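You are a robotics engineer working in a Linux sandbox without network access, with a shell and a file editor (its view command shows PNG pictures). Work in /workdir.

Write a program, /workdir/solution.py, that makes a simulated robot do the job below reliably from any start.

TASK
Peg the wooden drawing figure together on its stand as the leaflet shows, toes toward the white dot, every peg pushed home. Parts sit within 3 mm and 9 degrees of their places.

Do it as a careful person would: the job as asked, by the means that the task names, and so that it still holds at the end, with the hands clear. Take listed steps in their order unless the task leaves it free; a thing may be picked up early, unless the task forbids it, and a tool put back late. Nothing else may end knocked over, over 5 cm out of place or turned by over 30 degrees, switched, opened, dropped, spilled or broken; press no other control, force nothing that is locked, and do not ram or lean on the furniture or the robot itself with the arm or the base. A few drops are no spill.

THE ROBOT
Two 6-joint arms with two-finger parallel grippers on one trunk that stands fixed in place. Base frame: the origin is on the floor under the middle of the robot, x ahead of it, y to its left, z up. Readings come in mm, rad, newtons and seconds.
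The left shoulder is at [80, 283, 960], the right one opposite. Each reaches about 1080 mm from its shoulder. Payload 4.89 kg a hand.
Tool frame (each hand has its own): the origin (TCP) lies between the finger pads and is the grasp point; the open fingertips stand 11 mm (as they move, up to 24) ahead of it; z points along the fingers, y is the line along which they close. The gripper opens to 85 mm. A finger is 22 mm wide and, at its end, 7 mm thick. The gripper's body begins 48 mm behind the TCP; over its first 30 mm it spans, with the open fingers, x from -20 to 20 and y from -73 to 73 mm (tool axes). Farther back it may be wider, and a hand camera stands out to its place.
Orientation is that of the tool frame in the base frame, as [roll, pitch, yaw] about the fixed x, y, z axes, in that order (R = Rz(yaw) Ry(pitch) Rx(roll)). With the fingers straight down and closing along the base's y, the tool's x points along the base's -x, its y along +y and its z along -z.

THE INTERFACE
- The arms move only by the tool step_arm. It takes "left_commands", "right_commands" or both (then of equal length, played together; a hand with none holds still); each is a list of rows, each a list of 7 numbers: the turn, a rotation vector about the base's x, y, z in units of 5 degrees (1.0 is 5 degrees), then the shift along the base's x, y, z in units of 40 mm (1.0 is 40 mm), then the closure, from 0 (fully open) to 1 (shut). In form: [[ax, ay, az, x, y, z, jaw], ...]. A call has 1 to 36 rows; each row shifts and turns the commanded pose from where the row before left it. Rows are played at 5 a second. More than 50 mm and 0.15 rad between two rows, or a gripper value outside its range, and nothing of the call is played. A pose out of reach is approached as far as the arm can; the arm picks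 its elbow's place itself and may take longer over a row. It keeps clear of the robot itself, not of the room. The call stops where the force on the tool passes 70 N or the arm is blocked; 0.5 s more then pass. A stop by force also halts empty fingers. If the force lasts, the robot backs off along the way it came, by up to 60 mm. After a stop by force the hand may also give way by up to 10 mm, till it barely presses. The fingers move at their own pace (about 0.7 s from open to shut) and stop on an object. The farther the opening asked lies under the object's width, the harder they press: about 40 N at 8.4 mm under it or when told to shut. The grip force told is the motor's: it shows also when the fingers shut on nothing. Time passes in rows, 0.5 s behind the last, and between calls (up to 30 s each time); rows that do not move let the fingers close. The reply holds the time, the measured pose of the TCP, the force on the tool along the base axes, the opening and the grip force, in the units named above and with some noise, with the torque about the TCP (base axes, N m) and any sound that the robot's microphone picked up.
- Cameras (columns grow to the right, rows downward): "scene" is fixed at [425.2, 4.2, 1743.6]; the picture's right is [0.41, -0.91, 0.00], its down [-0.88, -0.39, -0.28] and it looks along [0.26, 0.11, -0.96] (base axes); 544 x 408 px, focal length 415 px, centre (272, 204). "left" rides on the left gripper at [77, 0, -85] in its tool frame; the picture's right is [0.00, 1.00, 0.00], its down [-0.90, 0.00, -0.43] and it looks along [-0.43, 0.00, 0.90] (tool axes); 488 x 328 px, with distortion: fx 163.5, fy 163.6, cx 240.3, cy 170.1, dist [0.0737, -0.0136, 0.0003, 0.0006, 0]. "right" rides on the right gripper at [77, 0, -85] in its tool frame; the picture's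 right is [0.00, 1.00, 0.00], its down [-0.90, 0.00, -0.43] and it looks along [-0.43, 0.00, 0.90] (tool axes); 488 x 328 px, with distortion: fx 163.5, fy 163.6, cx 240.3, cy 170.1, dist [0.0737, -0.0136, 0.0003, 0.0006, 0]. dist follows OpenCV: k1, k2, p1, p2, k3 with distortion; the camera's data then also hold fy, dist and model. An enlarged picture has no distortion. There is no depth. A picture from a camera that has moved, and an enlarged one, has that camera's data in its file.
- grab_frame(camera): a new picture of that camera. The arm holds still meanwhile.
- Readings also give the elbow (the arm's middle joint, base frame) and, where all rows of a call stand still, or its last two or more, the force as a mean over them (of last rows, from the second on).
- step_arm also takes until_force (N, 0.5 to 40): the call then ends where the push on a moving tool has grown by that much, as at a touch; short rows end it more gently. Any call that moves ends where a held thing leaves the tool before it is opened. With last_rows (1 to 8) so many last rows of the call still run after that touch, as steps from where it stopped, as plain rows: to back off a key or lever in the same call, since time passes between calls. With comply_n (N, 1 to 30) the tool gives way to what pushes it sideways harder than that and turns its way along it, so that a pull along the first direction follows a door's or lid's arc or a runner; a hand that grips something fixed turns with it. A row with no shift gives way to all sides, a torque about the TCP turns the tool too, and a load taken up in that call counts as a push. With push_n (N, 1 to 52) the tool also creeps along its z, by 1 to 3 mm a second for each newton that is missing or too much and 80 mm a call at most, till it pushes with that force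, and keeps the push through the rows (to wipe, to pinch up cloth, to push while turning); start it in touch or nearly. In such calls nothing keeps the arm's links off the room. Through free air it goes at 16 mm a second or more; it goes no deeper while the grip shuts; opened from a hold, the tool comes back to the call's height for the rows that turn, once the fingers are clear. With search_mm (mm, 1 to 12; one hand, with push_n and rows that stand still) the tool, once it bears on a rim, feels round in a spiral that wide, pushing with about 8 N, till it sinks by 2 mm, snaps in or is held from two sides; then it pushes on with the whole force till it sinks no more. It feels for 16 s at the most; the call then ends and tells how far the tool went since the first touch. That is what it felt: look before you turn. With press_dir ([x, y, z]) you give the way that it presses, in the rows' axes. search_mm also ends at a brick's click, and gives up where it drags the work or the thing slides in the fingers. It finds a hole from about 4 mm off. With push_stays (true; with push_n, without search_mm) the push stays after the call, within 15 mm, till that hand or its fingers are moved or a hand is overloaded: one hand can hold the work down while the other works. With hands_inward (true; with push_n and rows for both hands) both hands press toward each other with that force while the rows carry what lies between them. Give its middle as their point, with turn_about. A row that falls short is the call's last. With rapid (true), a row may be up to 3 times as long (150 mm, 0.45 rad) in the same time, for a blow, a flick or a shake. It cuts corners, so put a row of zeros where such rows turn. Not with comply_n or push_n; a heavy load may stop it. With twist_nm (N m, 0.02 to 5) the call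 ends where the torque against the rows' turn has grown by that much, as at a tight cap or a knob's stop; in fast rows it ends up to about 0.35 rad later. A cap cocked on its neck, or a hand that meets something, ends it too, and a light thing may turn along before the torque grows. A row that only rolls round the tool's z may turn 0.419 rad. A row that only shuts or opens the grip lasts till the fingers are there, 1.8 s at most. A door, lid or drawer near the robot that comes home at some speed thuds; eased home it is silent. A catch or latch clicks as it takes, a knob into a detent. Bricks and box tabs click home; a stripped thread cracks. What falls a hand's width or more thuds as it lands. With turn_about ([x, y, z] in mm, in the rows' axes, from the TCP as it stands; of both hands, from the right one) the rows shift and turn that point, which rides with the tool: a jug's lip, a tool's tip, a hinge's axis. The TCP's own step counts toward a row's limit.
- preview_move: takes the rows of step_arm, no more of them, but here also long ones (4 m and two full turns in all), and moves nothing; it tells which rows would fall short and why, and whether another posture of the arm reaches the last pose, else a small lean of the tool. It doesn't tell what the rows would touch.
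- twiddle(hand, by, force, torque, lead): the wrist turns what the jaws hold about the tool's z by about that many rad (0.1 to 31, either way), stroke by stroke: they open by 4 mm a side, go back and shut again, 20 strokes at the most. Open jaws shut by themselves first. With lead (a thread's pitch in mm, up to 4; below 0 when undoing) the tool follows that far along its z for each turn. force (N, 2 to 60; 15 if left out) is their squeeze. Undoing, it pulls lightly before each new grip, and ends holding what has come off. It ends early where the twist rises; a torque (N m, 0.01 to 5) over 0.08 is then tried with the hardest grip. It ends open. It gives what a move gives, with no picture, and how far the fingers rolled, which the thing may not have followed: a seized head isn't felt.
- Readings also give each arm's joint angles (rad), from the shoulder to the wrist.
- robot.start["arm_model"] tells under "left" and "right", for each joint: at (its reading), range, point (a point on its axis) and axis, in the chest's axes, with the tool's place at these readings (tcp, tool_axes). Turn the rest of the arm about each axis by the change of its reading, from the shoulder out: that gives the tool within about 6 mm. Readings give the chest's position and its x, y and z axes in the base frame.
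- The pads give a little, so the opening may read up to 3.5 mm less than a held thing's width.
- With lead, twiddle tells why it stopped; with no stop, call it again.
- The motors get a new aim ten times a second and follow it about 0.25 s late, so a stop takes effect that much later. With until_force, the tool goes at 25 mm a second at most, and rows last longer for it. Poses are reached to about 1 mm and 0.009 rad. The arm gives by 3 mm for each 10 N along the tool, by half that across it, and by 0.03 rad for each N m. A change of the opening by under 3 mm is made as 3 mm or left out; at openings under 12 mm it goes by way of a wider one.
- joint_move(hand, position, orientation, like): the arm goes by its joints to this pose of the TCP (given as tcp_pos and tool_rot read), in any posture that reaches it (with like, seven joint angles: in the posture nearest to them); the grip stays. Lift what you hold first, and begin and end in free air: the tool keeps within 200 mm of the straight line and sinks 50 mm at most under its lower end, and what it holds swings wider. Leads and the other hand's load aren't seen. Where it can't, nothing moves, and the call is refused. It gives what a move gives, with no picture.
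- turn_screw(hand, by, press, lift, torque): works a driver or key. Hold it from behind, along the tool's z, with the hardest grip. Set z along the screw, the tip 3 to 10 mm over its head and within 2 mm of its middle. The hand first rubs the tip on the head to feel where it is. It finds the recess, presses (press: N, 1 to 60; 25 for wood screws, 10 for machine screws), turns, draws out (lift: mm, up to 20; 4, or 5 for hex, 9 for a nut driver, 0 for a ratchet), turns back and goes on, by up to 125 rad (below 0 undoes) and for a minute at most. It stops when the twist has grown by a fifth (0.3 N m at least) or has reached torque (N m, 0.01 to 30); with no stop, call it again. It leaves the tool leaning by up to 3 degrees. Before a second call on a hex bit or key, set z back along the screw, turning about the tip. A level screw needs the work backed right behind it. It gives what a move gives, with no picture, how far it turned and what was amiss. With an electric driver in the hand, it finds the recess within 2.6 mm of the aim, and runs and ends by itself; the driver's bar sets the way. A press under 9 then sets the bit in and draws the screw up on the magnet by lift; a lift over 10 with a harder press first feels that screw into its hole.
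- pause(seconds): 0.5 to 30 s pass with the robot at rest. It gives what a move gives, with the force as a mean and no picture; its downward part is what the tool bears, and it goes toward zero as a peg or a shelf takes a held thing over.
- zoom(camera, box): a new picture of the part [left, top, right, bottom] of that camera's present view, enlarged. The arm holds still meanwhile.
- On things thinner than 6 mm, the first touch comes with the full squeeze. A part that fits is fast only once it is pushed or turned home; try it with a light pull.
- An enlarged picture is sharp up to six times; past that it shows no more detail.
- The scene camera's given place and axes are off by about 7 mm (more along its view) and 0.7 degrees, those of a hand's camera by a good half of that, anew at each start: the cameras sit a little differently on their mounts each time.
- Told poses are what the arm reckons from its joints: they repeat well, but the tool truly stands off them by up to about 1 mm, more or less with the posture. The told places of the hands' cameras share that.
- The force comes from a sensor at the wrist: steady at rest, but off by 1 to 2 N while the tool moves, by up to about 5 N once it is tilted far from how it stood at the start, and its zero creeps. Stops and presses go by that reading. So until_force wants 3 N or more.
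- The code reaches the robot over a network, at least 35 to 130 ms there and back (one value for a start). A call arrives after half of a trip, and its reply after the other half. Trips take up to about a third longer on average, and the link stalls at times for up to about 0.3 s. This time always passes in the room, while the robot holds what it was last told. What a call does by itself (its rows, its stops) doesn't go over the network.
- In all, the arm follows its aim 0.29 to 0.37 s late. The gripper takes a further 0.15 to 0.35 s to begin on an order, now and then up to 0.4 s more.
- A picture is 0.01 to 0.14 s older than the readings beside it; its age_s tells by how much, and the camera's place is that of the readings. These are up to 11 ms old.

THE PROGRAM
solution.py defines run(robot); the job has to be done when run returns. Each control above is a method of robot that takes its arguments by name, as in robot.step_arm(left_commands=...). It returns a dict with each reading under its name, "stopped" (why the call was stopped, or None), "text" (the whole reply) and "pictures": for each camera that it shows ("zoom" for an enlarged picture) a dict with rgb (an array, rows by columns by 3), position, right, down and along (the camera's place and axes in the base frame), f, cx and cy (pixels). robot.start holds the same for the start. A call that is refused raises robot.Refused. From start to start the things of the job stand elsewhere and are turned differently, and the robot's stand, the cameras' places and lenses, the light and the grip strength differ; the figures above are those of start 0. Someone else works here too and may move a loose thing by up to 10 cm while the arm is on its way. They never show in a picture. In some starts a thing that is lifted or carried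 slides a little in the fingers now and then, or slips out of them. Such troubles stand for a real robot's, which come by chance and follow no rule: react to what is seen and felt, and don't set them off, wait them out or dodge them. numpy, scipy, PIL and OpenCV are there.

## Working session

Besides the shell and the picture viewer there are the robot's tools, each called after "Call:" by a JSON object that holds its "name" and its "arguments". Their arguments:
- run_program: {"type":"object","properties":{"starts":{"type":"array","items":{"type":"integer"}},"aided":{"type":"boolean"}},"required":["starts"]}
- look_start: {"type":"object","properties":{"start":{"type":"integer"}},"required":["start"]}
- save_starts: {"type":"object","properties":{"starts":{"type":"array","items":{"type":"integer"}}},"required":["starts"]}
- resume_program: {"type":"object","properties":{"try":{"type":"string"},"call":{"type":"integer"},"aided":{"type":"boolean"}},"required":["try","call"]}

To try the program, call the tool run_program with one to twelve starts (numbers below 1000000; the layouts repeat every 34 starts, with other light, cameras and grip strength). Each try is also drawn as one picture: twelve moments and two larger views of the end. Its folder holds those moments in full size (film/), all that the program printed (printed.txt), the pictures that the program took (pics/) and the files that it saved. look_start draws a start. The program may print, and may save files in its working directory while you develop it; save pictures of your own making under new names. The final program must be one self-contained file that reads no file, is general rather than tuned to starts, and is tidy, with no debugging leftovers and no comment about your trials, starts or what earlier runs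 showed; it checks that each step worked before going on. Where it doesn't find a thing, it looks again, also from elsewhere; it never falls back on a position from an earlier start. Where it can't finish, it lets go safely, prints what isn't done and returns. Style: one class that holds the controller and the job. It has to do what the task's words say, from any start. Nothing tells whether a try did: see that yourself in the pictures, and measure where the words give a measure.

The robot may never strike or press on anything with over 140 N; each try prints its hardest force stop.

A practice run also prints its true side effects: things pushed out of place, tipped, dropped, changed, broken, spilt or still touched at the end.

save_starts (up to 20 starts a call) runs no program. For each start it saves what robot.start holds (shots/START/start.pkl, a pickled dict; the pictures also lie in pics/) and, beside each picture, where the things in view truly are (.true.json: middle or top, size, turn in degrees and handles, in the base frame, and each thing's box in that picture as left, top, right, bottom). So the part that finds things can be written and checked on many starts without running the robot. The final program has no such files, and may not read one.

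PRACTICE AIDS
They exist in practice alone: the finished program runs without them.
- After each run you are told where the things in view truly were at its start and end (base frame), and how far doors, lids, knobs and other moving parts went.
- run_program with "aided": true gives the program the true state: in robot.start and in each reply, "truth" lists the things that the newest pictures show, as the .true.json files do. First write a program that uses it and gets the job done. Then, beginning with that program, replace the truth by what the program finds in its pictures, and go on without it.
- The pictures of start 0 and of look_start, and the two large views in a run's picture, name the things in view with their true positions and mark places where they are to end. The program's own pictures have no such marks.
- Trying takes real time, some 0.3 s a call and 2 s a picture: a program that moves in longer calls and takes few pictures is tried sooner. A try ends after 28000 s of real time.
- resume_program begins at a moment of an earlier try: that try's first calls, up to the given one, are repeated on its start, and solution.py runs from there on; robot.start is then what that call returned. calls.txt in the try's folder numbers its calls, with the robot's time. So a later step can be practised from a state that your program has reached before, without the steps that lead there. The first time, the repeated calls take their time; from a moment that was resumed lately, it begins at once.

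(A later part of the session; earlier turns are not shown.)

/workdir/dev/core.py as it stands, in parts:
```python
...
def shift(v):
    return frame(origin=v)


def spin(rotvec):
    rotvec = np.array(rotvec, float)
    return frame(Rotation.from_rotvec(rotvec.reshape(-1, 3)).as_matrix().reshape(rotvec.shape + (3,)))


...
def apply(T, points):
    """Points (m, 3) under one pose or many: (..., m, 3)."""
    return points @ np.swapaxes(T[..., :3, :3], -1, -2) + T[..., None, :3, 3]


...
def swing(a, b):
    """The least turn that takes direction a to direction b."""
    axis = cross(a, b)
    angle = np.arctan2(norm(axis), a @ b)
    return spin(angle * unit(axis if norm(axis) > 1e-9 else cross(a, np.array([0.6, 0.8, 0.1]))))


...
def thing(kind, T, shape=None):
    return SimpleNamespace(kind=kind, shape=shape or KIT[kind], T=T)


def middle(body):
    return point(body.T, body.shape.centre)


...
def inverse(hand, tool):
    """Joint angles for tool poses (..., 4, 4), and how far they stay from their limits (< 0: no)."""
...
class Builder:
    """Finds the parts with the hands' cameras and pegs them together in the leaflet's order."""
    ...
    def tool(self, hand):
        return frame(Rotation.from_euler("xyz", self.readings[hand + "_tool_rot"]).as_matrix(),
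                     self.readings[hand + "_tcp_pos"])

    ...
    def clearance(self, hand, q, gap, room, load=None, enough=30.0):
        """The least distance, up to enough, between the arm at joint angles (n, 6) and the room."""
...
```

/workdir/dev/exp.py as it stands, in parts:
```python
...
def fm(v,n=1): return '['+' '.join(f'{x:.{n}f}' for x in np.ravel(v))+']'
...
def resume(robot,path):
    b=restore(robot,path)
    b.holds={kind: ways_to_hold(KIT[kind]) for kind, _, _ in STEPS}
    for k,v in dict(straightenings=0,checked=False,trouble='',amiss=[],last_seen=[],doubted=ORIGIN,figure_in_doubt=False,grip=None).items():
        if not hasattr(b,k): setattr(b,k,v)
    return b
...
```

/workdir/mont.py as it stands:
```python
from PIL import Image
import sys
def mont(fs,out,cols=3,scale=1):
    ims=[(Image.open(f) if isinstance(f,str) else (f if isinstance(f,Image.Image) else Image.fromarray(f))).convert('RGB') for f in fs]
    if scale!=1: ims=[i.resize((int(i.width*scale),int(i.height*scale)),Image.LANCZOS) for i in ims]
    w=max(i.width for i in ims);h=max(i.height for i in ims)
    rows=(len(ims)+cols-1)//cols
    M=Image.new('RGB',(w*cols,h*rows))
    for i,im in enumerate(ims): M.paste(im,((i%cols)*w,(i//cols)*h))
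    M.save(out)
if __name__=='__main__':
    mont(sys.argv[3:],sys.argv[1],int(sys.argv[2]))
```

```bash
cd /workdir/dev; cat > t49.py <<'EOF'
from exp import *
Builder.log=lambda *a:None
b=resume(None,'/workdir/runs/027_start49/ck_307.pkl')
b2=resume(None,'/workdir/runs/027_start49/ck_493.pkl')
for c in (b2,resume(None,'/workdir/runs/027_start49/ck_437.pkl')):
  print([ (p.kind,fm(middle(p),0)) for p in c.loose if p.kind=='shin'], c.last_seen)
print(fm(b2.board[:3,3]),[fm(r.T[:3,3]) for r in b2.racks])
EOF
python t49.py; grep -n -i shin /workdir/runs/027_start49/truth.log | head -20; cat /workdir/dev/p4_survey.py
```

```text
[] [array([ 898.54, -116.7 ,  745.49])]
[] [array([ 898.53, -116.77,  745.47])]
[825.2 149.6 737.6] ['[736.1 -85.3 749.6]', '[736.4 384.7 749.5]', '[831.1 -85.4 749.7]', '[831.4 384.6 749.5]', '[926.1 -85.5 749.7]', '[926.4 384.5 749.5]']
3:1 NEW wooden shin [740.0, 463.0, 772.0]
6:1 NEW wooden shin [930.0, -163.0, 772.0]
28:304 wooden shin [930.0, -163.0, 772.0] -> [930.0, -163.0, 793.0] tilt 1 yaw -90.0
29:305 wooden shin [930.0, -163.0, 793.0] -> [899.0, -111.0, 745.0] tilt 86 yaw -10.0
30:379 wooden shin [740.0, 463.0, 772.0] -> [740.0, 463.0, 792.0] tilt 1 yaw -90.0
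31:380 wooden shin [740.0, 463.0, 792.0] -> [733.0, 181.0, 831.0] tilt 1 yaw -155.0
32:381 wooden shin [733.0, 181.0, 831.0] -> [716.0, 166.0, 847.0] tilt 1 yaw -159.0
33:385 wooden shin [716.0, 166.0, 847.0] -> [717.0, 167.0, 819.0] tilt 1 yaw -159.0
34:396 wooden shin [717.0, 167.0, 819.0] -> [717.0, 166.0, 813.0] tilt 1 yaw -158.0
35:399 wooden shin [717.0, 166.0, 813.0] -> [718.0, 166.0, 809.0] tilt 1 yaw -158.0
36:407 wooden shin [718.0, 166.0, 809.0] -> [718.0, 166.0, 821.0] tilt 1 yaw -158.0
37:409 wooden shin [718.0, 166.0, 821.0] -> [717.0, 166.0, 818.0] tilt 1 yaw -158.0
38:418 wooden shin [717.0, 166.0, 818.0] -> [718.0, 167.0, 814.0] tilt 1 yaw -158.0
39:421 wooden shin [718.0, 167.0, 814.0] -> [717.0, 166.0, 801.0] tilt 1 yaw -158.0
# ---------------------------------------------------------------- finding loose parts

TABLE_GUESS = 730.0                             # only to aim the first pictures; it is measured then
REGION = np.array([[560.0, -560.0], [1040.0, 620.0]])   # the part of the table that the arms can work on
AROUND_BOARD = np.array([[-205, -500], [215, 430]])     # where parts are looked for, from the board's middle
FIELD = np.array([1.32, 0.9])                   # tangents of half a hand camera's field of view
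# Azimuth and elevation of the camera from the stand, its distance, and the roll of the wrist.
CALIBRATION_VIEWS = [(180, 75, 240, 0), (150, 75, 370, -70), (100, 50, 250, -130), (200, 45, 250, -150),
                     (150, 45, 240, -50), (110, 50, 250, 30), (180, 70, 240, 90), (215, 50, 250, 60)]
# Where the camera goes for a survey: x, y from the stand, and height over the table.
STATIONS = np.array([(540, 0, 270), (540, 240, 270), (560, 460, 270), (700, 330, 300), (880, 440, 270),
                     (880, 160, 270), (720, 0, 300), (880, -160, 270), (880, -480, 270), (700, -340, 300),
                     (560, -490, 270), (540, -240, 270)], float)
CELL = 2.0                                      # size of the cells in which space is carved
SPREAD = grid(*[(-2.5, 0, 2.5)] * 3)
FAINT = 0.4                                     # the least fill at which a part is looked for
LEAFLET = np.arange(0, 290, 8)[:, None] * [0.55, 0, 1]      # up the leaflet's easel, from its foot
Setback = RuntimeError


def layer(view, image):
    """A picture of half the size with what is free to see, as a weight, in one more channel."""
    image = np.dstack([image * view.free[..., None], view.free]).astype(np.float32)
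    small = (255 * cv2.pyrDown(image)).astype(np.uint8)
    return SimpleNamespace(T=view.T, f=view.f / 2, centre=view.centre / 2, image=small)


def mean_plan(layers, region, height):
    """The mean of the layers on a level plane, where enough of them show it."""
    size = ((region[1] - region[0]) / CELL).astype(int)
    total = sum(plan_of(one, one.image, region[0], size, height, CELL).astype(np.float32) for one in layers) / 255
    return total[..., :-1] / np.maximum(total[..., -1:], 2.5)


def opened(mask, width):
    return cv2.morphologyEx(mask.astype(np.uint8), cv2.MORPH_OPEN, np.ones((int(width / CELL) | 1,) * 2)) > 0


def find_board(views, region, table):
    """The pose of the felt board's top, found by the racks on it, and these racks."""
    height = table + BOARD_HEIGHT
    plan = mean_plan([layer(view, looks_like(view.image, MAHOGANY)[..., None]) for view in views],
                     region, height + RACK_HEIGHT)[..., 0]
    plan = cv2.blur(plan, (5, 5)) - 0.4
    tops = (RACK_PLACES[:, None] + grid(np.linspace(-18, 18, 5), np.linspace(-103, 103, 24), [0])).reshape(-1, 3)
    best = (0, None)
    for turn in spin(rad(np.arange(-20, 21))[:, None] * Z):
        kernel = np.zeros((401, 401), np.float32)
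        kernel[tuple((apply(turn, tops)[:, :2] / CELL + 200.5).astype(int).T)] = 1 / len(tops)
        score = cv2.filter2D(plan, -1, kernel, borderType=cv2.BORDER_CONSTANT)
        if score.max() > best[0]:
            place = region[0] + CELL * np.array(np.unravel_index(score.argmax(), score.shape))
            best = (score.max(), shift(np.append(place, height)) @ turn)
    if best[0] < 0.2:
        raise Setback("the board was not found")
    racks = [thing("rack", best[1] @ shift(place)) for place in RACK_PLACES]
    fit([(racks, leeway([0.01, 0.01, 2], [4, 4, 0.1]), -RACK_PLACES[0])], views, (4, 2, 1))
    return racks[0].T @ shift(-RACK_PLACES[0]), racks


def on_board(board, points, margin=0.0):
    return (np.abs((points - board[:3, 3]) @ board[:3, :2]) < BOARD + margin).all(-1)


def ground(board, stand, points, margin=0.0):
    """The height of the table, the board, the rack or the stand that lies under each point."""
    local = (points - board[:3, 3]) @ board[:3, :2]
    on_rack = (np.abs(local[..., None, :] - RACK_PLACES[:, :2]) < KIT["rack"].corners[:, :2].max(0) + margin).all(-1)
    on_stand = norm(points[..., :2] - stand.T[:2, 3]) < stand.shape.corners[:, 0].max() + margin
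    return board[2, 3] + np.select([on_stand, on_rack.any(-1), on_board(board, points, margin)],
                                   [STAND_HEIGHT, RACK_HEIGHT, 0], -BOARD_HEIGHT)


def find_clutter(views, board):
    """Points on what else stands round the board (the leaflet behind it, heaps beside it), and what they cover."""
    table = board[2, 3] - BOARD_HEIGHT
    region = board[:2, 3] + np.array([[-BOARD[0], -BOARD[1] - 150], [BOARD[0] + 170, BOARD[1] + 200]])
    layers = []
    for view in views:
        redness, yellowness = tints(view.image)
        layers.append(layer(view, np.dstack([((yellowness < 0.17) | (yellowness > 0.55)) & (redness > -0.12)])))
    spots = grid(*[low + CELL * np.arange(int((high - low) / CELL)) for low, high in region.T], [table])
    odd = mean_plan(layers, region, table)[..., 0] > 0.5
    odd = opened(odd & ~on_board(board, spots, 4).reshape(odd.shape), 30)
    spots[:, 2] += np.minimum(10 + CELL * ndimage.distance_transform_edt(odd).ravel(), 80)
    spots = spots[odd.ravel()]
    behind = (spots - board[:3, 3]) @ board[:3, :2]
    behind = (behind[:, 0] > BOARD[0]) & (np.abs(behind[:, 1]) < BOARD[1] - 30)
    foot = spots[behind][np.unique(spots[behind, 1] // 6, return_index=True)[1]] * [1, 1, 0] + [-3, 0, table]
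    heaps = thinned(spots[~behind], 7)
    return np.r_[(foot[:, None] + LEAFLET).reshape(-1, 3), heaps, (heaps + heaps * [1, 1, 0] + table * Z) / 2], thinned(spots, 9)


def foreground(view, board):
    """How much each pixel looks like a part's light wood, brown wood or red felt, as a layer.

    The bare table has the colour of the light wood; it is told by being a wide area with no edge in it.
    """
    maps = np.dstack([looks_like(view.image, paint) for paint in (LIGHT, BROWN, RED)])
    scale = view.f / 1.1 / (view.T[2, 3] - board[2, 3])
    logs = cv2.GaussianBlur(np.log(view.image + np.float32(10)), (0, 0), 0.6 + 0.5 * scale)
    steep = np.hypot(*[cv2.Sobel(logs, -1, k, 1 - k) for k in (0, 1)]).max(2) / 8 * scale
    inland = cv2.distanceTransform(((steep < 0.035) & (maps.max(2) > 0.1)).astype(np.uint8), cv2.DIST_L2, 3)
    rim = project(view, apply(board, grid(*[np.linspace(3 - half, half - 3, 30) for half in BOARD], [0])))
    cv2.fillConvexPoly(inland, cv2.convexHull(rim.clip(-2e4, 2e4).astype(np.int32)), 0)
    _, labels, sizes, _ = cv2.connectedComponentsWithStats((inland > 2.5 * scale).astype(np.uint8))
    wide = (sizes[:, 4] > 2500 * scale ** 2)[labels] & (labels > 0)
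    maps *= (cv2.distanceTransform((~wide).astype(np.uint8), cv2.DIST_L2, 3) > 4.5 * scale)[..., None]
    return layer(view, maps)


def carve(views, region, board):
    """For each cell over the region and each paint of the parts, how sure it is to be filled: 0 to 255."""
    layers = [foreground(view, board) for view in views]
    slices = []
    for height in board[2, 3] - BOARD_HEIGHT + np.arange(0, 96, CELL):
        paints = mean_plan(layers, region, height)
        filled = paints.sum(-1, keepdims=True)
        slices.append((255 * ramp(filled, 0.5, 0.85) * ramp(paints, 0.1, 0.4)).astype(np.uint8))
    return SimpleNamespace(cells=np.stack(slices, 2), origin=np.append(region[0], board[2, 3] - BOARD_HEIGHT))


def cell_index(space, points):
    return tuple(np.moveaxis(((points - space.origin) / CELL + 0.5).astype(int).clip(
        0, np.array(space.cells.shape[:3]) - 1), -1, 0))


def probes(shape):
    """Points in the shape and round it, the paints that they ask for, and the weights of finding these."""
    inner, outer = slice(None, None, len(shape.core) // 90 | 1), shape.halo[::len(shape.halo) // 50 | 1]
    count = len(shape.core[inner])
    return (np.r_[shape.core[inner], outer], np.r_[shape.paints[inner], [np.bincount(shape.paints).argmax()] * len(outer)],
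            np.r_[np.full(count, 1 / count), np.full(len(outer), -0.6 / len(outer))].astype(np.float32) / 255)


def fill(space, shape, poses):
    """How well the shape fills the carved space at each pose, with nothing round it: up to 1."""
    points, paints, weights = probes(shape)
    return space.cells[cell_index(space, apply(poses, points)) + (paints,)] @ weights


def proposals(space, kinds, board, stand, region):
    """Parts at rest that would fit into the carved space."""
    columns = np.argwhere(space.cells.max((2, 3)) > 128)
    spots = np.c_[space.origin[:2] + CELL * columns, np.zeros(len(columns))]
    spots = spots[((spots[:, :2] > region[0]) & (spots[:, :2] < region[1])).all(1)]
    spots[:, 2] = ground(board, stand, spots)
    raised = spots[:, 2] > board[2, 3] + 1
    strides, found = np.array(space.cells.strides[:3]), []
    for shape, kind in ((KIT[kind], kind) for kind in kinds):
        points, paints, weights = probes(shape)
        leaning = [point(spin(lean * unit(cross(up, Z))), up) for up in shape.rests for lean in (-0.25, 0.25)
                   if abs(up[2]) < 0.3 and shape.radius > 24]
        for way, up in enumerate(shape.rests + leaning):
            lying = swing(up, Z) @ shift(-shape.centre)
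            lying = shift(-apply(lying, shape.corners)[:, 2].min() * Z) @ lying
            places = np.r_[spots, spots[raised] - (PEG if up[2] > 0.99 else RACK_HEIGHT) * Z]
            places = places[space.cells[cell_index(space, places + point(lying, shape.centre))].max(-1) > 128]
            count = 1 if shape.fold == 0 and abs(up[2]) > 0.99 else int(np.clip(shape.radius, 18, 40))
            full = np.pi if shape.fold == 2 and abs(up[2]) > 0.99 else 2 * np.pi
            turns = spin(np.linspace(0, full, count, endpoint=False)[:, None] * Z) @ lying
            starts = np.stack(cell_index(space, places), 1) @ strides
            offsets = np.round(apply(turns, points) / CELL).astype(int) @ strides + paints
            fills = np.stack([space.cells.take(starts[:, None] + row, mode="clip") @ weights for row in offsets], 1)
            tree = cKDTree(places)
            for _ in range(80):
                if fills.max(initial=0) < FAINT:
                    break
                place, turn = np.unravel_index(fills.argmax(), fills.shape)
                found.append(thing(kind, shift(places[place]) @ turns[turn]))
                found[-1].way = (kind, way)
                alike = (turn + np.arange(-(count // 10), count // 10 + 1)) % count
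                fills[np.ix_(tree.query_ball_point(places[place], 10), alike)] = 0
    return found


def settle(space, part, random):
    """Shakes the part's pose into the carved space."""
    for size in (1, 1, 0.7, 0.5, 0.3):
        twists = random.normal(0, size, (80, 6)) * np.repeat([3 / part.shape.radius, 1.5], 3)
        fills = fill(space, part.shape, nudged(part.T, twists, middle(part)))
        part.T = nudged(part.T, twists[np.argsort(fills)[-10:]].mean(0), middle(part))


def nearest_views(views, p, count):
    showing = [view for view in views if sample(view.free, project(view, p[None])[None])[0, 0] > 0.5]
    return sorted(showing, key=lambda view: norm(view.T[:3, 3] - p) ** 2 / (view.T[2, 3] - p[2]) / view.f)[:count]


def best_rival(rivals, views, others):
    """Of several guesses at one place, the one that the views bear out best, fitted to them; or None."""
    for keep, count, reaches in ((6, 4, (3, 2)), (1, 7, (2, 1.5, 1))):
        for part in rivals:
            fit([loosely(part, 15, 5)], views[:count], reaches, others)
            met, length = evidence(part, views[:count], others, 0.6).sum(0)
            part.match, part.score = met / (length + 5), met - 1.2 * (length - met)
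        rivals = sorted((part for part in rivals if part.match > 0.3), key=lambda part: -part.score)[:keep]
    return rivals[0] if rivals and rivals[0].match > 0.5 else None


def find_parts(views, region, wanted, known, board, clutter, random):
    """The wanted kinds of part (a list with repeats) that the views show in the region.

    known: the things whose places are known, the stand first.
    """
    space, found = carve(views, region + [[-40], [40]], board), []

    def explain(body):
        space.cells[cell_index(space, (apply(body.T, body.shape.core)[:, None] + SPREAD).reshape(-1, 3))] = 0

    def worth(part):
        return (fill(space, part.shape, part.T) - FAINT + 0.05) * part.shape.volume ** 0.25

    def missing():
        sure = [part.kind for part in found if part.match > 0.6]
        return [kind for kind in sorted(set(wanted)) if sure.count(kind) < wanted.count(kind)]

    for body in known:
        if body.kind != "rack":
            explain(body)
    space.cells[cell_index(space, (clutter[:, None] + 2 * grid(*[range(-6, 7)] * 2, [0])).reshape(-1, 3))[:2]] = 0
    for _ in range(3):
        options, before, misses = proposals(space, missing(), board, known[0], region), len(found), 0
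        centres, worths = np.reshape([middle(part) for part in options], (-1, 3)), np.array([*map(worth, options)])
        while misses < 14:
            needed = worths * np.isin([part.kind for part in options], missing())
            if not (needed > 0).any():
                break
            centre = centres[needed.argmax()]
            near = np.flatnonzero((norm(centres - centre) < 12) & (worths > 0.35 * needed.max()))
            rivals = [options[k] for k in near[np.argsort(-worths[near])]]
            ranks = [sum(one.way == part.way for one in rivals[:k]) for k, part in enumerate(rivals)]
            rivals = [rivals[k] for k in np.argsort(ranks, kind="stable")[:36]]
            worths[near] = 0
            for part in rivals[:3]:
                rivals.append(thing(part.kind, part.T))
                settle(space, rivals[-1], random)
            part = best_rival(rivals, nearest_views(views, centre, 7), known + found)
            if part is None:
                misses += 1
                continue
            found.append(part)
            explain(part)
            for k in np.flatnonzero((norm(centres - centre) < 80) & (worths > 0)):
                worths[k] = worth(options[k])
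        if len(found) == before:
            break
    return [part for kind in sorted(set(wanted)) for part in sorted(
        (part for part in found if part.kind == kind), key=lambda part: -part.match)[:wanted.count(kind)]]
```

```bash
cd /workdir/dev; ls -la ../runs/027_start37 | head -8; tail -3 ../runs/027_start37/calls.txt; tail -2 ../runs/027_start37/calls.log; cat /sys/fs/cgroup/memory.events 2>/dev/null; dmesg | grep -i -E "oom|killed" | tail -3; cat > t49.py <<'EOF'
from exp import *
Builder.log=lambda *a:None
b=resume(None,'/workdir/runs/027_start49/ck_437.pkl')
sh=KIT['shin']; up=sh.rests[0]
for yaw in (-10,170):
    T=shift([898.5,-116.7,745.5])@spin(rad(yaw)*Z)@swing(up,Z)@shift(-sh.centre)
    p=thing('shin',T); b.loose=[x for x in b.loose if x.kind!='shin']+[p]
    print('axis',fm(T[:3,2],2),'low',apply(T,sh.corners)[:,2].min()-b.board[2,3],'maxx',apply(T,sh.corners)[:,0].max())
    H=b.holds['shin']; H=H[H.width>50]; print(len(H),[(round(h.width),fm(h.tool[:3,3])) for h in H[::2]])
    site=b.site(p,T)
    for hand in SIDE:
        tools=(site.poses[None]@H.tool[:,None]).reshape(-1,4,4)
        q,slack=inverse(hand,tools); c=b.clearance(hand,q,69,site.room,enough=10.)
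        for k in np.argsort(-c-9*(slack>0.03))[:5]: print(hand,k//24,f'slack {slack[k]:.2f} clear {c[k]:.1f}',fm(tools[k][:3,2],2),fm(tools[k][:3,0],2))
EOF
python t49.py
```

```text
total 23064
drwxr-xr-x  5 agent agent    4096 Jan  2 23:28 .
drwxr-xr-x 86 agent agent    4096 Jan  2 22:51 ..
-rw-r--r--  1 agent agent   60036 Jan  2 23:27 calls.log
-rw-r--r--  1 agent agent   21110 Jan  1  1970 calls.txt
-rw-r--r--  1 agent agent     204 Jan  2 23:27 ck.txt
-rw-r--r--  1 agent agent 1219081 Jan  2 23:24 ck_1024.pkl
-rw-r--r--  1 agent agent 1219950 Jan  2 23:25 ck_1044.pkl
1105 1435.3 s zoom
1106 1435.4 s zoom
1107 1435.5 s zoom
1102 step_arm {'left_commands': 5} 1434.1 [862.7, 174.2, 942.8] [0.0, -0.2, -0.3] 28.8 [2.62, -0.255, -0.421] None
1103 pause {'seconds': 0.5} 1435.2 None
axis [-0.17 -0.98 0.08] low 0.0982985968033745 maxx 908.5840708071593
24 [(65, '[0.0 0.5 22.5]'), (65, '[0.0 -6.5 22.5]'), (65, '[-7.0 0.5 22.5]'), (65, '[7.0 0.5 22.5]'), (65, '[0.0 -12.5 22.5]'), (65, '[-7.0 -6.5 22.5]'), (65, '[7.0 -6.5 22.5]'), (65, '[-7.0 -12.5 22.5]'), (65, '[7.0 -12.5 22.5]'), (65, '[0.0 -15.0 22.5]'), (65, '[-7.0 -15.0 22.5]'), (65, '[7.0 -15.0 22.5]')]
left 20 slack 0.10 clear -8.1 [0.48 -0.15 -0.86] [0.86 -0.11 0.50]
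left 21 slack 0.32 clear -8.1 [0.48 -0.15 -0.86] [-0.86 0.11 -0.50]
left 18 slack 0.09 clear -9.0 [0.69 -0.18 -0.70] [0.71 -0.07 0.70]
left 19 slack 0.49 clear -9.0 [0.69 -0.18 -0.70] [-0.71 0.07 -0.70]
left 19 slack 0.36 clear -9.1 [0.48 -0.15 -0.86] [-0.86 0.11 -0.50]
right 20 slack 0.20 clear -8.1 [0.48 -0.15 -0.86] [0.86 -0.11 0.50]
right 21 slack 0.70 clear -8.1 [0.48 -0.15 -0.86] [-0.86 0.11 -0.50]
right 18 slack 0.14 clear -9.0 [0.69 -0.18 -0.70] [0.71 -0.07 0.70]
right 19 slack 0.66 clear -9.0 [0.69 -0.18 -0.70] [-0.71 0.07 -0.70]
right 18 slack 0.20 clear -9.1 [0.48 -0.15 -0.86] [0.86 -0.11 0.50]
axis [0.17 0.98 0.08] low 0.0982985968033745 maxx 909.581968567136
24 [(65, '[0.0 0.5 22.5]'), (65, '[0.0 -6.5 22.5]'), (65, '[-7.0 0.5 22.5]'), (65, '[7.0 0.5 22.5]'), (65, '[0.0 -12.5 22.5]'), (65, '[-7.0 -6.5 22.5]'), (65, '[7.0 -6.5 22.5]'), (65, '[-7.0 -12.5 22.5]'), (65, '[7.0 -12.5 22.5]'), (65, '[0.0 -15.0 22.5]'), (65, '[-7.0 -15.0 22.5]'), (65, '[7.0 -15.0 22.5]')]
left 17 slack 0.07 clear -4.2 [0.50 -0.02 -0.86] [0.85 -0.19 0.50]
left 16 slack 0.14 clear -4.2 [0.50 -0.02 -0.86] [-0.85 0.19 -0.50]
left 18 slack 0.43 clear -4.4 [0.71 -0.07 -0.70] [-0.69 0.18 -0.70]
left 9 slack 0.07 clear -5.2 [0.50 -0.02 -0.86] [0.85 -0.19 0.50]
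left 8 slack 0.19 clear -5.2 [0.50 -0.02 -0.86] [-0.85 0.19 -0.50]
right 19 slack 0.17 clear -3.2 [0.01 0.08 -1.00] [0.98 -0.17 0.00]
right 18 slack 0.38 clear -3.2 [0.01 0.08 -1.00] [-0.98 0.17 -0.00]
right 20 slack 0.43 clear -3.2 [0.01 0.08 -1.00] [-0.98 0.17 -0.00]
right 21 slack 0.17 clear -3.2 [0.01 0.08 -1.00] [0.98 -0.17 0.00]
right 16 slack 0.73 clear -4.2 [0.50 -0.02 -0.86] [-0.85 0.19 -0.50]bash: dmesg: command not found
```

```bash
cd /workdir/dev; cat p3_vision.py; cat sub.py; ls ../runs/027_start3[56]/dbg/*inspect* ; cat ../runs/027_start3[56]/ck.txt | tr '\n' ' '
```

```text
# ---------------------------------------------------------------- seeing

# For each paint: the range of its hue, in degrees of the plane of tints, and its least chroma.
HUES = {LIGHT: (54, 105, 0.25), BROWN: (33, 55, 0.28), RED: (-15, 9, 0.5), MAHOGANY: (9, 33, 0.17)}


def project(view, points):
    local = (points - view.T[:3, 3]) @ view.T[:3, :3]
    return local[..., :2] / np.maximum(local[..., 2:], 1) * view.f + view.centre


def pixels_per_mm(view, p):
    return view.f / max((p - view.T[:3, 3]) @ view.T[:3, 2], 1)


def sample(image, pixels):
    pixels = pixels.astype(np.float32)
    return cv2.remap(image, pixels[..., 0], pixels[..., 1], cv2.INTER_LINEAR).astype(np.float32)


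def plan_of(view, image, corner, size, height, cell):
    """The image as it falls on the level plane at height; rows run along x from corner, columns along y."""
    K = np.array([[view.f, 0, view.centre[0]], [0, view.f, view.centre[1]], [0, 0, 1]])
    H = K @ view.T[:3, :3].T @ np.stack([cell * Y, cell * X, np.append(corner, height) - view.T[:3, 3]], 1)
    plan = cv2.warpPerspective(image, H, (int(size[1]), int(size[0])), flags=cv2.INTER_LINEAR | cv2.WARP_INVERSE_MAP)
    plan[H[2, 0] * np.arange(size[1]) + H[2, 1] * np.arange(size[0])[:, None] + H[2, 2] < 1] = 0
    return plan


def ramp(value, none, full):
    return np.clip((value - none) / (full - none), 0, 1)


def tints(colours):
    """Logarithms of red over green and of green over blue."""
    logs = np.log(np.asarray(colours, np.float32) + 4)
    return logs[..., 0] - logs[..., 1], logs[..., 1] - logs[..., 2]


def looks_like(colours, paint):
    """How well colours go with a paint, from 0 to 1."""
    colours = np.asarray(colours, np.float32)
    redness, yellowness = tints(colours)
    hue, chroma = np.degrees(np.arctan2(yellowness, redness)), np.hypot(redness, yellowness)
    low, high, vivid = HUES[paint]
    if paint == BROWN:
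        high = high + 25 * ramp(colours[..., 0], 235, 250) * ramp(colours[..., 1], 235, 200)
    if paint == RED:
        high = high + 20 * ramp(chroma, 0.65, 0.85)
    likeness = ramp(hue, low - 3, low + 3) * ramp(hue, high + 3, high - 3) * ramp(chroma, 0.6 * vivid, vivid)
    if paint == LIGHT:
        return np.maximum(likeness, 0.8 * ramp(colours[..., 1], 225, 245))
    return likeness


def hidden(points, eye, body, spare=None):
    """Which points the body hides from eye, its piece number spare left out."""
    back = inv(body.T)
    eye, rays = point(back, eye), (points - eye) @ back[:3, :3].T
    gone, directions = np.zeros(len(points), bool), unit(rays)
    for k, piece in enumerate(body.shape.pieces):
        if k == spare or piece.facing is not None:
            continue
        near = ~gone & (norm(cross(directions, piece.centre - eye)) < piece.radius)
        if near.any():
            rates = rays[near] @ piece.planes[:, :3].T + 1e-12
            crossings = -(piece.planes[:, :3] @ eye + piece.planes[:, 3] - 0.05) / rates
            enter = np.where(rates < 0, crossings, 0).max(1)
            gone[near] = enter < np.where(rates > 0, crossings, 1).min(1, initial=1)
    return gone


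def outline(body, view, others=(), spacing=3.5):
    """Points on the body's visible outlines, with their outward normals in the picture."""
    eye, rows = view.T[:3, 3], []
    scale, spot = pixels_per_mm(view, middle(body)), project(view, middle(body))
    if scale > view.f / 25 or norm(spot - spot.clip(0, view.free.shape[::-1])) > 2 * scale * body.shape.radius:
        return None
    for k, piece in enumerate(body.shape.pieces):
        corners = apply(body.T, piece.points)
        pixels = project(view, corners)
        a = cv2.convexHull(pixels.astype(np.float32), returnPoints=False)[:, 0]
        b = np.roll(a, -1)
        lengths = norm(pixels[b] - pixels[a]) + 1e-9
        run = np.cumsum(lengths)
        count = int(np.clip(run[-1] / spacing, 8, 160))
        at = (np.arange(count) + 0.5) * run[-1] / count
        side = np.searchsorted(run, at)
        a, b, share = a[side], b[side], ((run[side] - at) / lengths[side])[:, None]
        points = corners[a] * share + corners[b] * (1 - share)
        normals = unit((pixels[b] - pixels[a])[:, ::-1] * [1, -1])
        keep = sample(view.free, project(view, points)[None])[0] > 0.99
        if piece.facing is not None:
            keep &= (piece.facing[a] @ body.T[:3, :3].T * unit(eye - points)).sum(1) > 0.15
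            keep &= (piece.facing.mean(0) @ body.T[:3, :3].T * unit(eye - points)).sum(1) > 0.2
        if keep.any():
            keep[keep] = ~hidden(points[keep], eye, body, k if piece.facing is None else piece.owner)
        rows.append(np.c_[points, normals, np.tile([piece.paint, run[-1] / count, k], (count, 1))][keep])
    rows = np.concatenate(rows)
    rays = np.reshape([middle(other) for other in others], (-1, 3)) - eye
    for other, aside in zip(others, norm(cross(rays, unit(middle(body) - eye)))):
        if other is not body and len(rows) and aside < 1.2 * (other.shape.radius + body.shape.radius):
            rows = rows[~hidden(rows[:, :3], eye, other)]
    if len(rows) < 3:
        return None
    return SimpleNamespace(points=rows[:, :3], normals=rows[:, 3:5], paints=rows[:, 5].astype(int),
                           lengths=rows[:, 6] / scale, pieces=rows[:, 7].astype(int), scale=scale)


def find_edges(view, rim, reach):
    """For each outline point: how many pixels outward the likeliest edge lies, and how good it is."""
    span = max(reach * rim.scale, 1.5)
    per_pixel = 2 if span < 10 else 1
    count = int(np.ceil((span + 2.5) * per_pixel))
    offsets = np.arange(-count, count + 1) / per_pixel
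    pixels = project(view, rim.points)[:, None] + offsets[:, None] * rim.normals[:, None]
    tangents = rim.normals[:, None, ::-1] * [1, -1]
    colours = sum(sample(view.image, pixels + t * tangents) for t in (-1, 0, 1)) / 3
    change = colours[:, 3 * per_pixel:-per_pixel] - colours[:, per_pixel:-3 * per_pixel]
    inner, outer = colours[:, :-4 * per_pixel], colours[:, 4 * per_pixel:]
    offsets = offsets[2 * per_pixel:-2 * per_pixel]
    steep = norm(change)
    contrast = steep / (norm(inner + outer) / 2 + 40)
    score = contrast / (contrast + 0.1) * ramp(contrast, 0.015, 0.05)
    for paint in np.unique(rim.paints):
        rows = rim.paints == paint
        if paint in (DARK, WHITE):
            score[rows] *= (change[rows].sum(-1) > 0) == (paint == DARK)
        else:
            score[rows] *= (0.15 + 0.85 * looks_like(inner[rows], paint)) * (1 - 0.35 * looks_like(outer[rows], paint))
    score *= sample(view.free, pixels[:, 2 * per_pixel:-2 * per_pixel]) > 0.99
    score[:, 1:-1] *= (steep[:, 1:-1] >= steep[:, 2:]) & (steep[:, 1:-1] >= steep[:, :-2])
    best = 1 + (score * np.exp(-0.5 * (offsets / span) ** 2))[:, 1:-1].argmax(1)
    rows = np.arange(len(best))
    before, peak, after = steep[rows, best - 1], steep[rows, best], steep[rows, best + 1]
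    between = np.clip((after - before) / np.maximum(2 * peak - before - after, 1e-3) / 2, -0.5, 0.5)
    return offsets[best] + between / per_pixel, score[rows, best]


def leeway(turns, shifts, axes=np.eye(3)):
    """The weights of a prior that lets a pose turn (degrees) and shift (mm) so much about given axes."""
    blocks = np.kron(np.eye(2), axes)
    return blocks @ np.diag(np.r_[rad(np.ones(3) * turns), np.ones(3) * shifts] ** -2.0) @ blocks.T


def loosely(body, turns, shifts):
    """For fit: a body that may turn about its middle and shift."""
    return [body], leeway(turns, shifts), body.shape.centre


def fit(groups, views, reaches, others=(), mounts=()):
    """Moves bodies, and cameras on their mounts, till the outlines lie on the edges in the pictures.

    groups: (bodies that move as one, leeway, pivot in the first one's axes); a group may lie within an
    earlier one. mounts: (views that share an error, leeway in camera axes). reaches: how far edges are
    looked for, round by round. Returns how far each of the mounts has moved, as a pose.
    """
    moving = list({id(body): body for bodies, _, _ in groups for body in bodies}.values())
    everything = moving + [other for other in others if not among(other, moving)]
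    size = 6 * (len(groups) + len(mounts))
    prior, total = np.zeros((size, size)), np.zeros(size)
    for k, entry in enumerate([*groups, *mounts]):
        prior[6 * k:6 * k + 6, 6 * k:6 * k + 6] = entry[1]
    for reach in reaches:
        pivots = [point(bodies[0].T, pivot) for bodies, _, pivot in groups]
        slopes, misses, weights, widths = [], [], [], []
        for body, view in itertools.product(moving, views):
            rim = outline(body, view, everything)
            if rim is None:
                continue
            offsets, quality = find_edges(view, rim, reach)
            local = (rim.points - view.T[:3, 3]) @ view.T[:3, :3]
            push = np.c_[rim.normals, -(rim.normals * local[:, :2]).sum(1) / local[:, 2]] * view.f / local[:, 2:]
            outward = push @ view.T[:3, :3].T
            slope = np.zeros((len(local), size))
            for k, (bodies, _, _) in enumerate(groups):
                if among(body, bodies):
                    slope[:, 6 * k:6 * k + 6] = np.c_[cross(rim.points - pivots[k], outward), outward]
            for k, (mounted, _) in enumerate(mounts, len(groups)):
                if among(view, mounted):
                    slope[:, 6 * k:6 * k + 6] = -np.c_[cross(local, push), push]
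            slopes.append(slope)
            misses.append(offsets)
            weights.append(quality * rim.lengths / (1 + (0.3 * rim.scale) ** 2) / 3)
            widths.append(np.full(len(local), max(0.4 * reach * rim.scale, 0.8)))
        if not slopes:
            break
        slopes, misses, weights, widths = map(np.concatenate, (slopes, misses, weights, widths))
        step = np.zeros(size)
        for slack in (3, 2, 1.4, 1, 1, 1):
            trusted = slopes.T * weights / (1 + ((slopes @ step - misses) / (widths * slack)) ** 2) ** 2
            step = np.linalg.solve(trusted @ slopes + prior, trusted @ misses - prior @ total)
        total += step
        twists = step.reshape(-1, 6)
        for (bodies, _, _), pivot, twist in list(zip(groups, pivots, twists))[::-1]:
            move(bodies, nudged(np.eye(4), twist, pivot))
        for (mounted, _), twist in zip(mounts, twists[len(groups):]):
            for view in mounted:
                view.T = view.T @ nudged(np.eye(4), twist, ORIGIN)
    return [nudged(np.eye(4), twist, ORIGIN) for twist in total.reshape(-1, 6)[len(groups):]]


def evidence(body, views, others=(), within=0.35):
    """Per view: the length of the body's outline that lies on a fitting edge, and that is in sight."""
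    found = np.zeros((len(views), 2))
    for k, view in enumerate(views):
        rim = outline(body, view, others)
        if rim is not None:
            width = max(within * rim.scale, 1.0)
            offsets, quality = find_edges(view, rim, 2 * width / rim.scale)
            found[k] = rim.lengths @ (ramp(quality, 0.08, 0.35) * ramp(np.abs(offsets), 1.5 * width, 0.5 * width)), rim.lengths.sum()
    return found


def match(body, views, others=(), within=0.35):
    """The share of the body's outline that the pictures bear out."""
    met, seen = evidence(body, views, others, within).sum(0)
    return met / (seen + 5)


def find_stand(view, region, height, cell=2.0):
    """The stand where the picture shows a brown disc with a white dot, or None."""
    size = ((region[1] - region[0]) / cell).astype(int)
    plan = plan_of(view, view.image, region[0], size, height, cell).astype(np.float32)
    free = (plan_of(view, view.free, region[0], size, height, cell) > 0).astype(np.float32)
    redness = np.clip(tints(plan)[0], 0, 0.45) * free
    radii = norm(grid(*[np.arange(-40, 41) * cell] * 2)).reshape(81, 81)
    means, shares = [], []
    for mask in (radii < 55, (radii > 66) & (radii < 80)):
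        kernel = (mask / mask.sum()).astype(np.float32)
        shares.append(cv2.filter2D(free, -1, kernel, borderType=cv2.BORDER_CONSTANT))
        means.append(cv2.filter2D(redness, -1, kernel, borderType=cv2.BORDER_CONSTANT) / (shares[-1] + 0.02))
    score = (means[0] - means[1]) * (shares[0] > 0.6) * (shares[1] > 0.4)
    if score.max() < 0.12:
        return None
    centre = np.array(np.unravel_index(score.argmax(), score.shape))
    angles = rad(np.arange(0, 360, 2))
    ring = centre + 48 / cell * bearing(angles)[:, :2]
    blue = cv2.GaussianBlur(plan[..., 2], (0, 0), 3 / cell)
    dot = angles[sample(blue, ring[None, :, ::-1])[0].argmax()]
    stand = thing("stand", shift(np.append(region[0] + centre * cell, height)) @ spin((dot - np.pi / 2) * Z))
    fit([loosely(stand, [0.3, 0.3, 10], 15)], [view], (8, 6, 4, 3, 2, 1))
    return stand if match(stand, [view], within=0.8) > 0.45 else None


def camera_pose(picture):
    axes = np.stack([picture["right"], picture["down"], picture["along"]], 1)
    return frame(Rotation.from_matrix(axes).as_matrix(), picture["position"])


def stitch(tiles, gains):
    """One evenly exposed view out of enlarged pictures that a camera took from one place."""
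    f = np.median([tile["f"] for tile in tiles])
    boxes = np.array([(np.array([(0, 0), tile["rgb"].shape[1::-1]]) - [tile["cx"], tile["cy"]]) * f / tile["f"]
                      for tile in tiles])
    corner = boxes[:, 0].min(0)
    size = tuple(np.round(boxes[:, 1].max(0) - corner).astype(int).tolist())
    total, weight = np.zeros(size[::-1] + (3,), np.float32), np.zeros(size[::-1], np.float32)
    exposures = []
    for tile, box in zip(tiles, boxes):
        scale = f / tile["f"]
        warp = np.c_[np.eye(2) * scale, box[0] - corner + (scale - 1) / 2]
        rgb = cv2.GaussianBlur(tile["rgb"].astype(np.float32), (0, 0), 0.6)
        rgb = cv2.warpAffine(rgb, warp, size, borderMode=cv2.BORDER_REPLICATE)
        inward = np.minimum.outer(*[np.minimum(np.arange(n), np.arange(n)[::-1]) for n in tile["rgb"].shape[:2]])
        share = cv2.warpAffine(inward.astype(np.float32), warp, size)
        both = (share > 1) & (weight > 1) & (rgb[..., 2] < 200)
        exposures.append(np.median((total[both, 2] / weight[both] + 2) / (rgb[both, 2] + 2)) if both.any() else 1)
        total += rgb * (exposures[-1] * share)[..., None]
        weight += share
    image = total * gains.astype(np.float32) / np.maximum(weight * np.median(exposures), 1e-3)[..., None]
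    free = cv2.erode((weight > 0).astype(np.uint8), np.ones((3, 3)), borderType=cv2.BORDER_CONSTANT, borderValue=0)
    return SimpleNamespace(T=camera_pose(tiles[0]), f=f, centre=-corner - 0.5, free=free,
                           image=(image + 0.5).clip(0, 255).astype(np.uint8))


def blank_out(view, centres, radii):
    """Marks what the balls hide as not free to see."""
    for centre, radius in zip(centres, radii + 0.4):
        ray = centre - view.T[:3, 3]
        if norm(ray) > radius + 15:
            ring = ray + (CIRCLE @ swing(Z, unit(ray))[:3, :3].T) * radius / np.sqrt(1 - (radius / norm(ray)) ** 2)
            ring = ring[unit(ring) @ view.T[:3, 2] > 0.1]
            if len(ring) > 2:
                polygon = cv2.convexHull(project(view, view.T[:3, 3] + ring).round().astype(np.int32))
                cv2.fillConvexPoly(view.free, polygon, 0)


def sub(f,*pairs):
    s=open(f).read()
    for a,b in pairs:
        assert s.count(a)==1,(f,a,s.count(a)); s=s.replace(a,b)
    open(f,'w').write(s)
def between(f,a,b,new):
    s=open(f).read(); assert s.count(a)==1,(f,a,s.count(a)); i=s.index(a); j=s.index(b,i) if b else len(s)
    open(f,'w').write(s[:i]+new+s[j:])
../runs/027_start35/dbg/1196_inspect.jpg
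../runs/027_start35/dbg/1196_inspect.pkl
../runs/027_start35/dbg/1284_inspect.jpg
../runs/027_start35/dbg/1284_inspect.pkl
../runs/027_start36/dbg/1076_inspect.jpg
../runs/027_start36/dbg/1076_inspect.pkl
../runs/027_start36/dbg/2579_inspect.jpg
../runs/027_start36/dbg/2579_inspect.pkl
ck 178 178 ck 235 235 ck 300 300 ck 349 349 ck 402 402 ck 456 456 ck 511 511 ck 573 573 ck 635 635 ck 691 691 ck 745 745 ck 800 800 ck 848 848 ck 897 897 ck 948 948 ck 997 997 ck 1049 1049 ck 1069 1069 ck 1120 1120 ck 1211 1211 ck 1227 1227 ck 1284 1284 ck 175 175 ck 251 251 ck 312 312 ck 365 365 ck 438 438 ck 488 488 ck 517 517 ck 565 565 ck 573 573 ck 688 688 ck 740 740 ck 789 789 ck 840 840 ck 890 890 ck 940 940 ck 959 959 ck 1005 1005 ck 1092 1092 ck 1574 1574 ck 1972 1972 ck 2054 2054 ck 2081 2081 ck 2087 2087 ck 2193 2193 ck 2217 2217 ck 2280 2280 ck 2558 2558 ck 2593 2593 ck 2732 2732 ck 2798 2798 ck 2820 2820 
```

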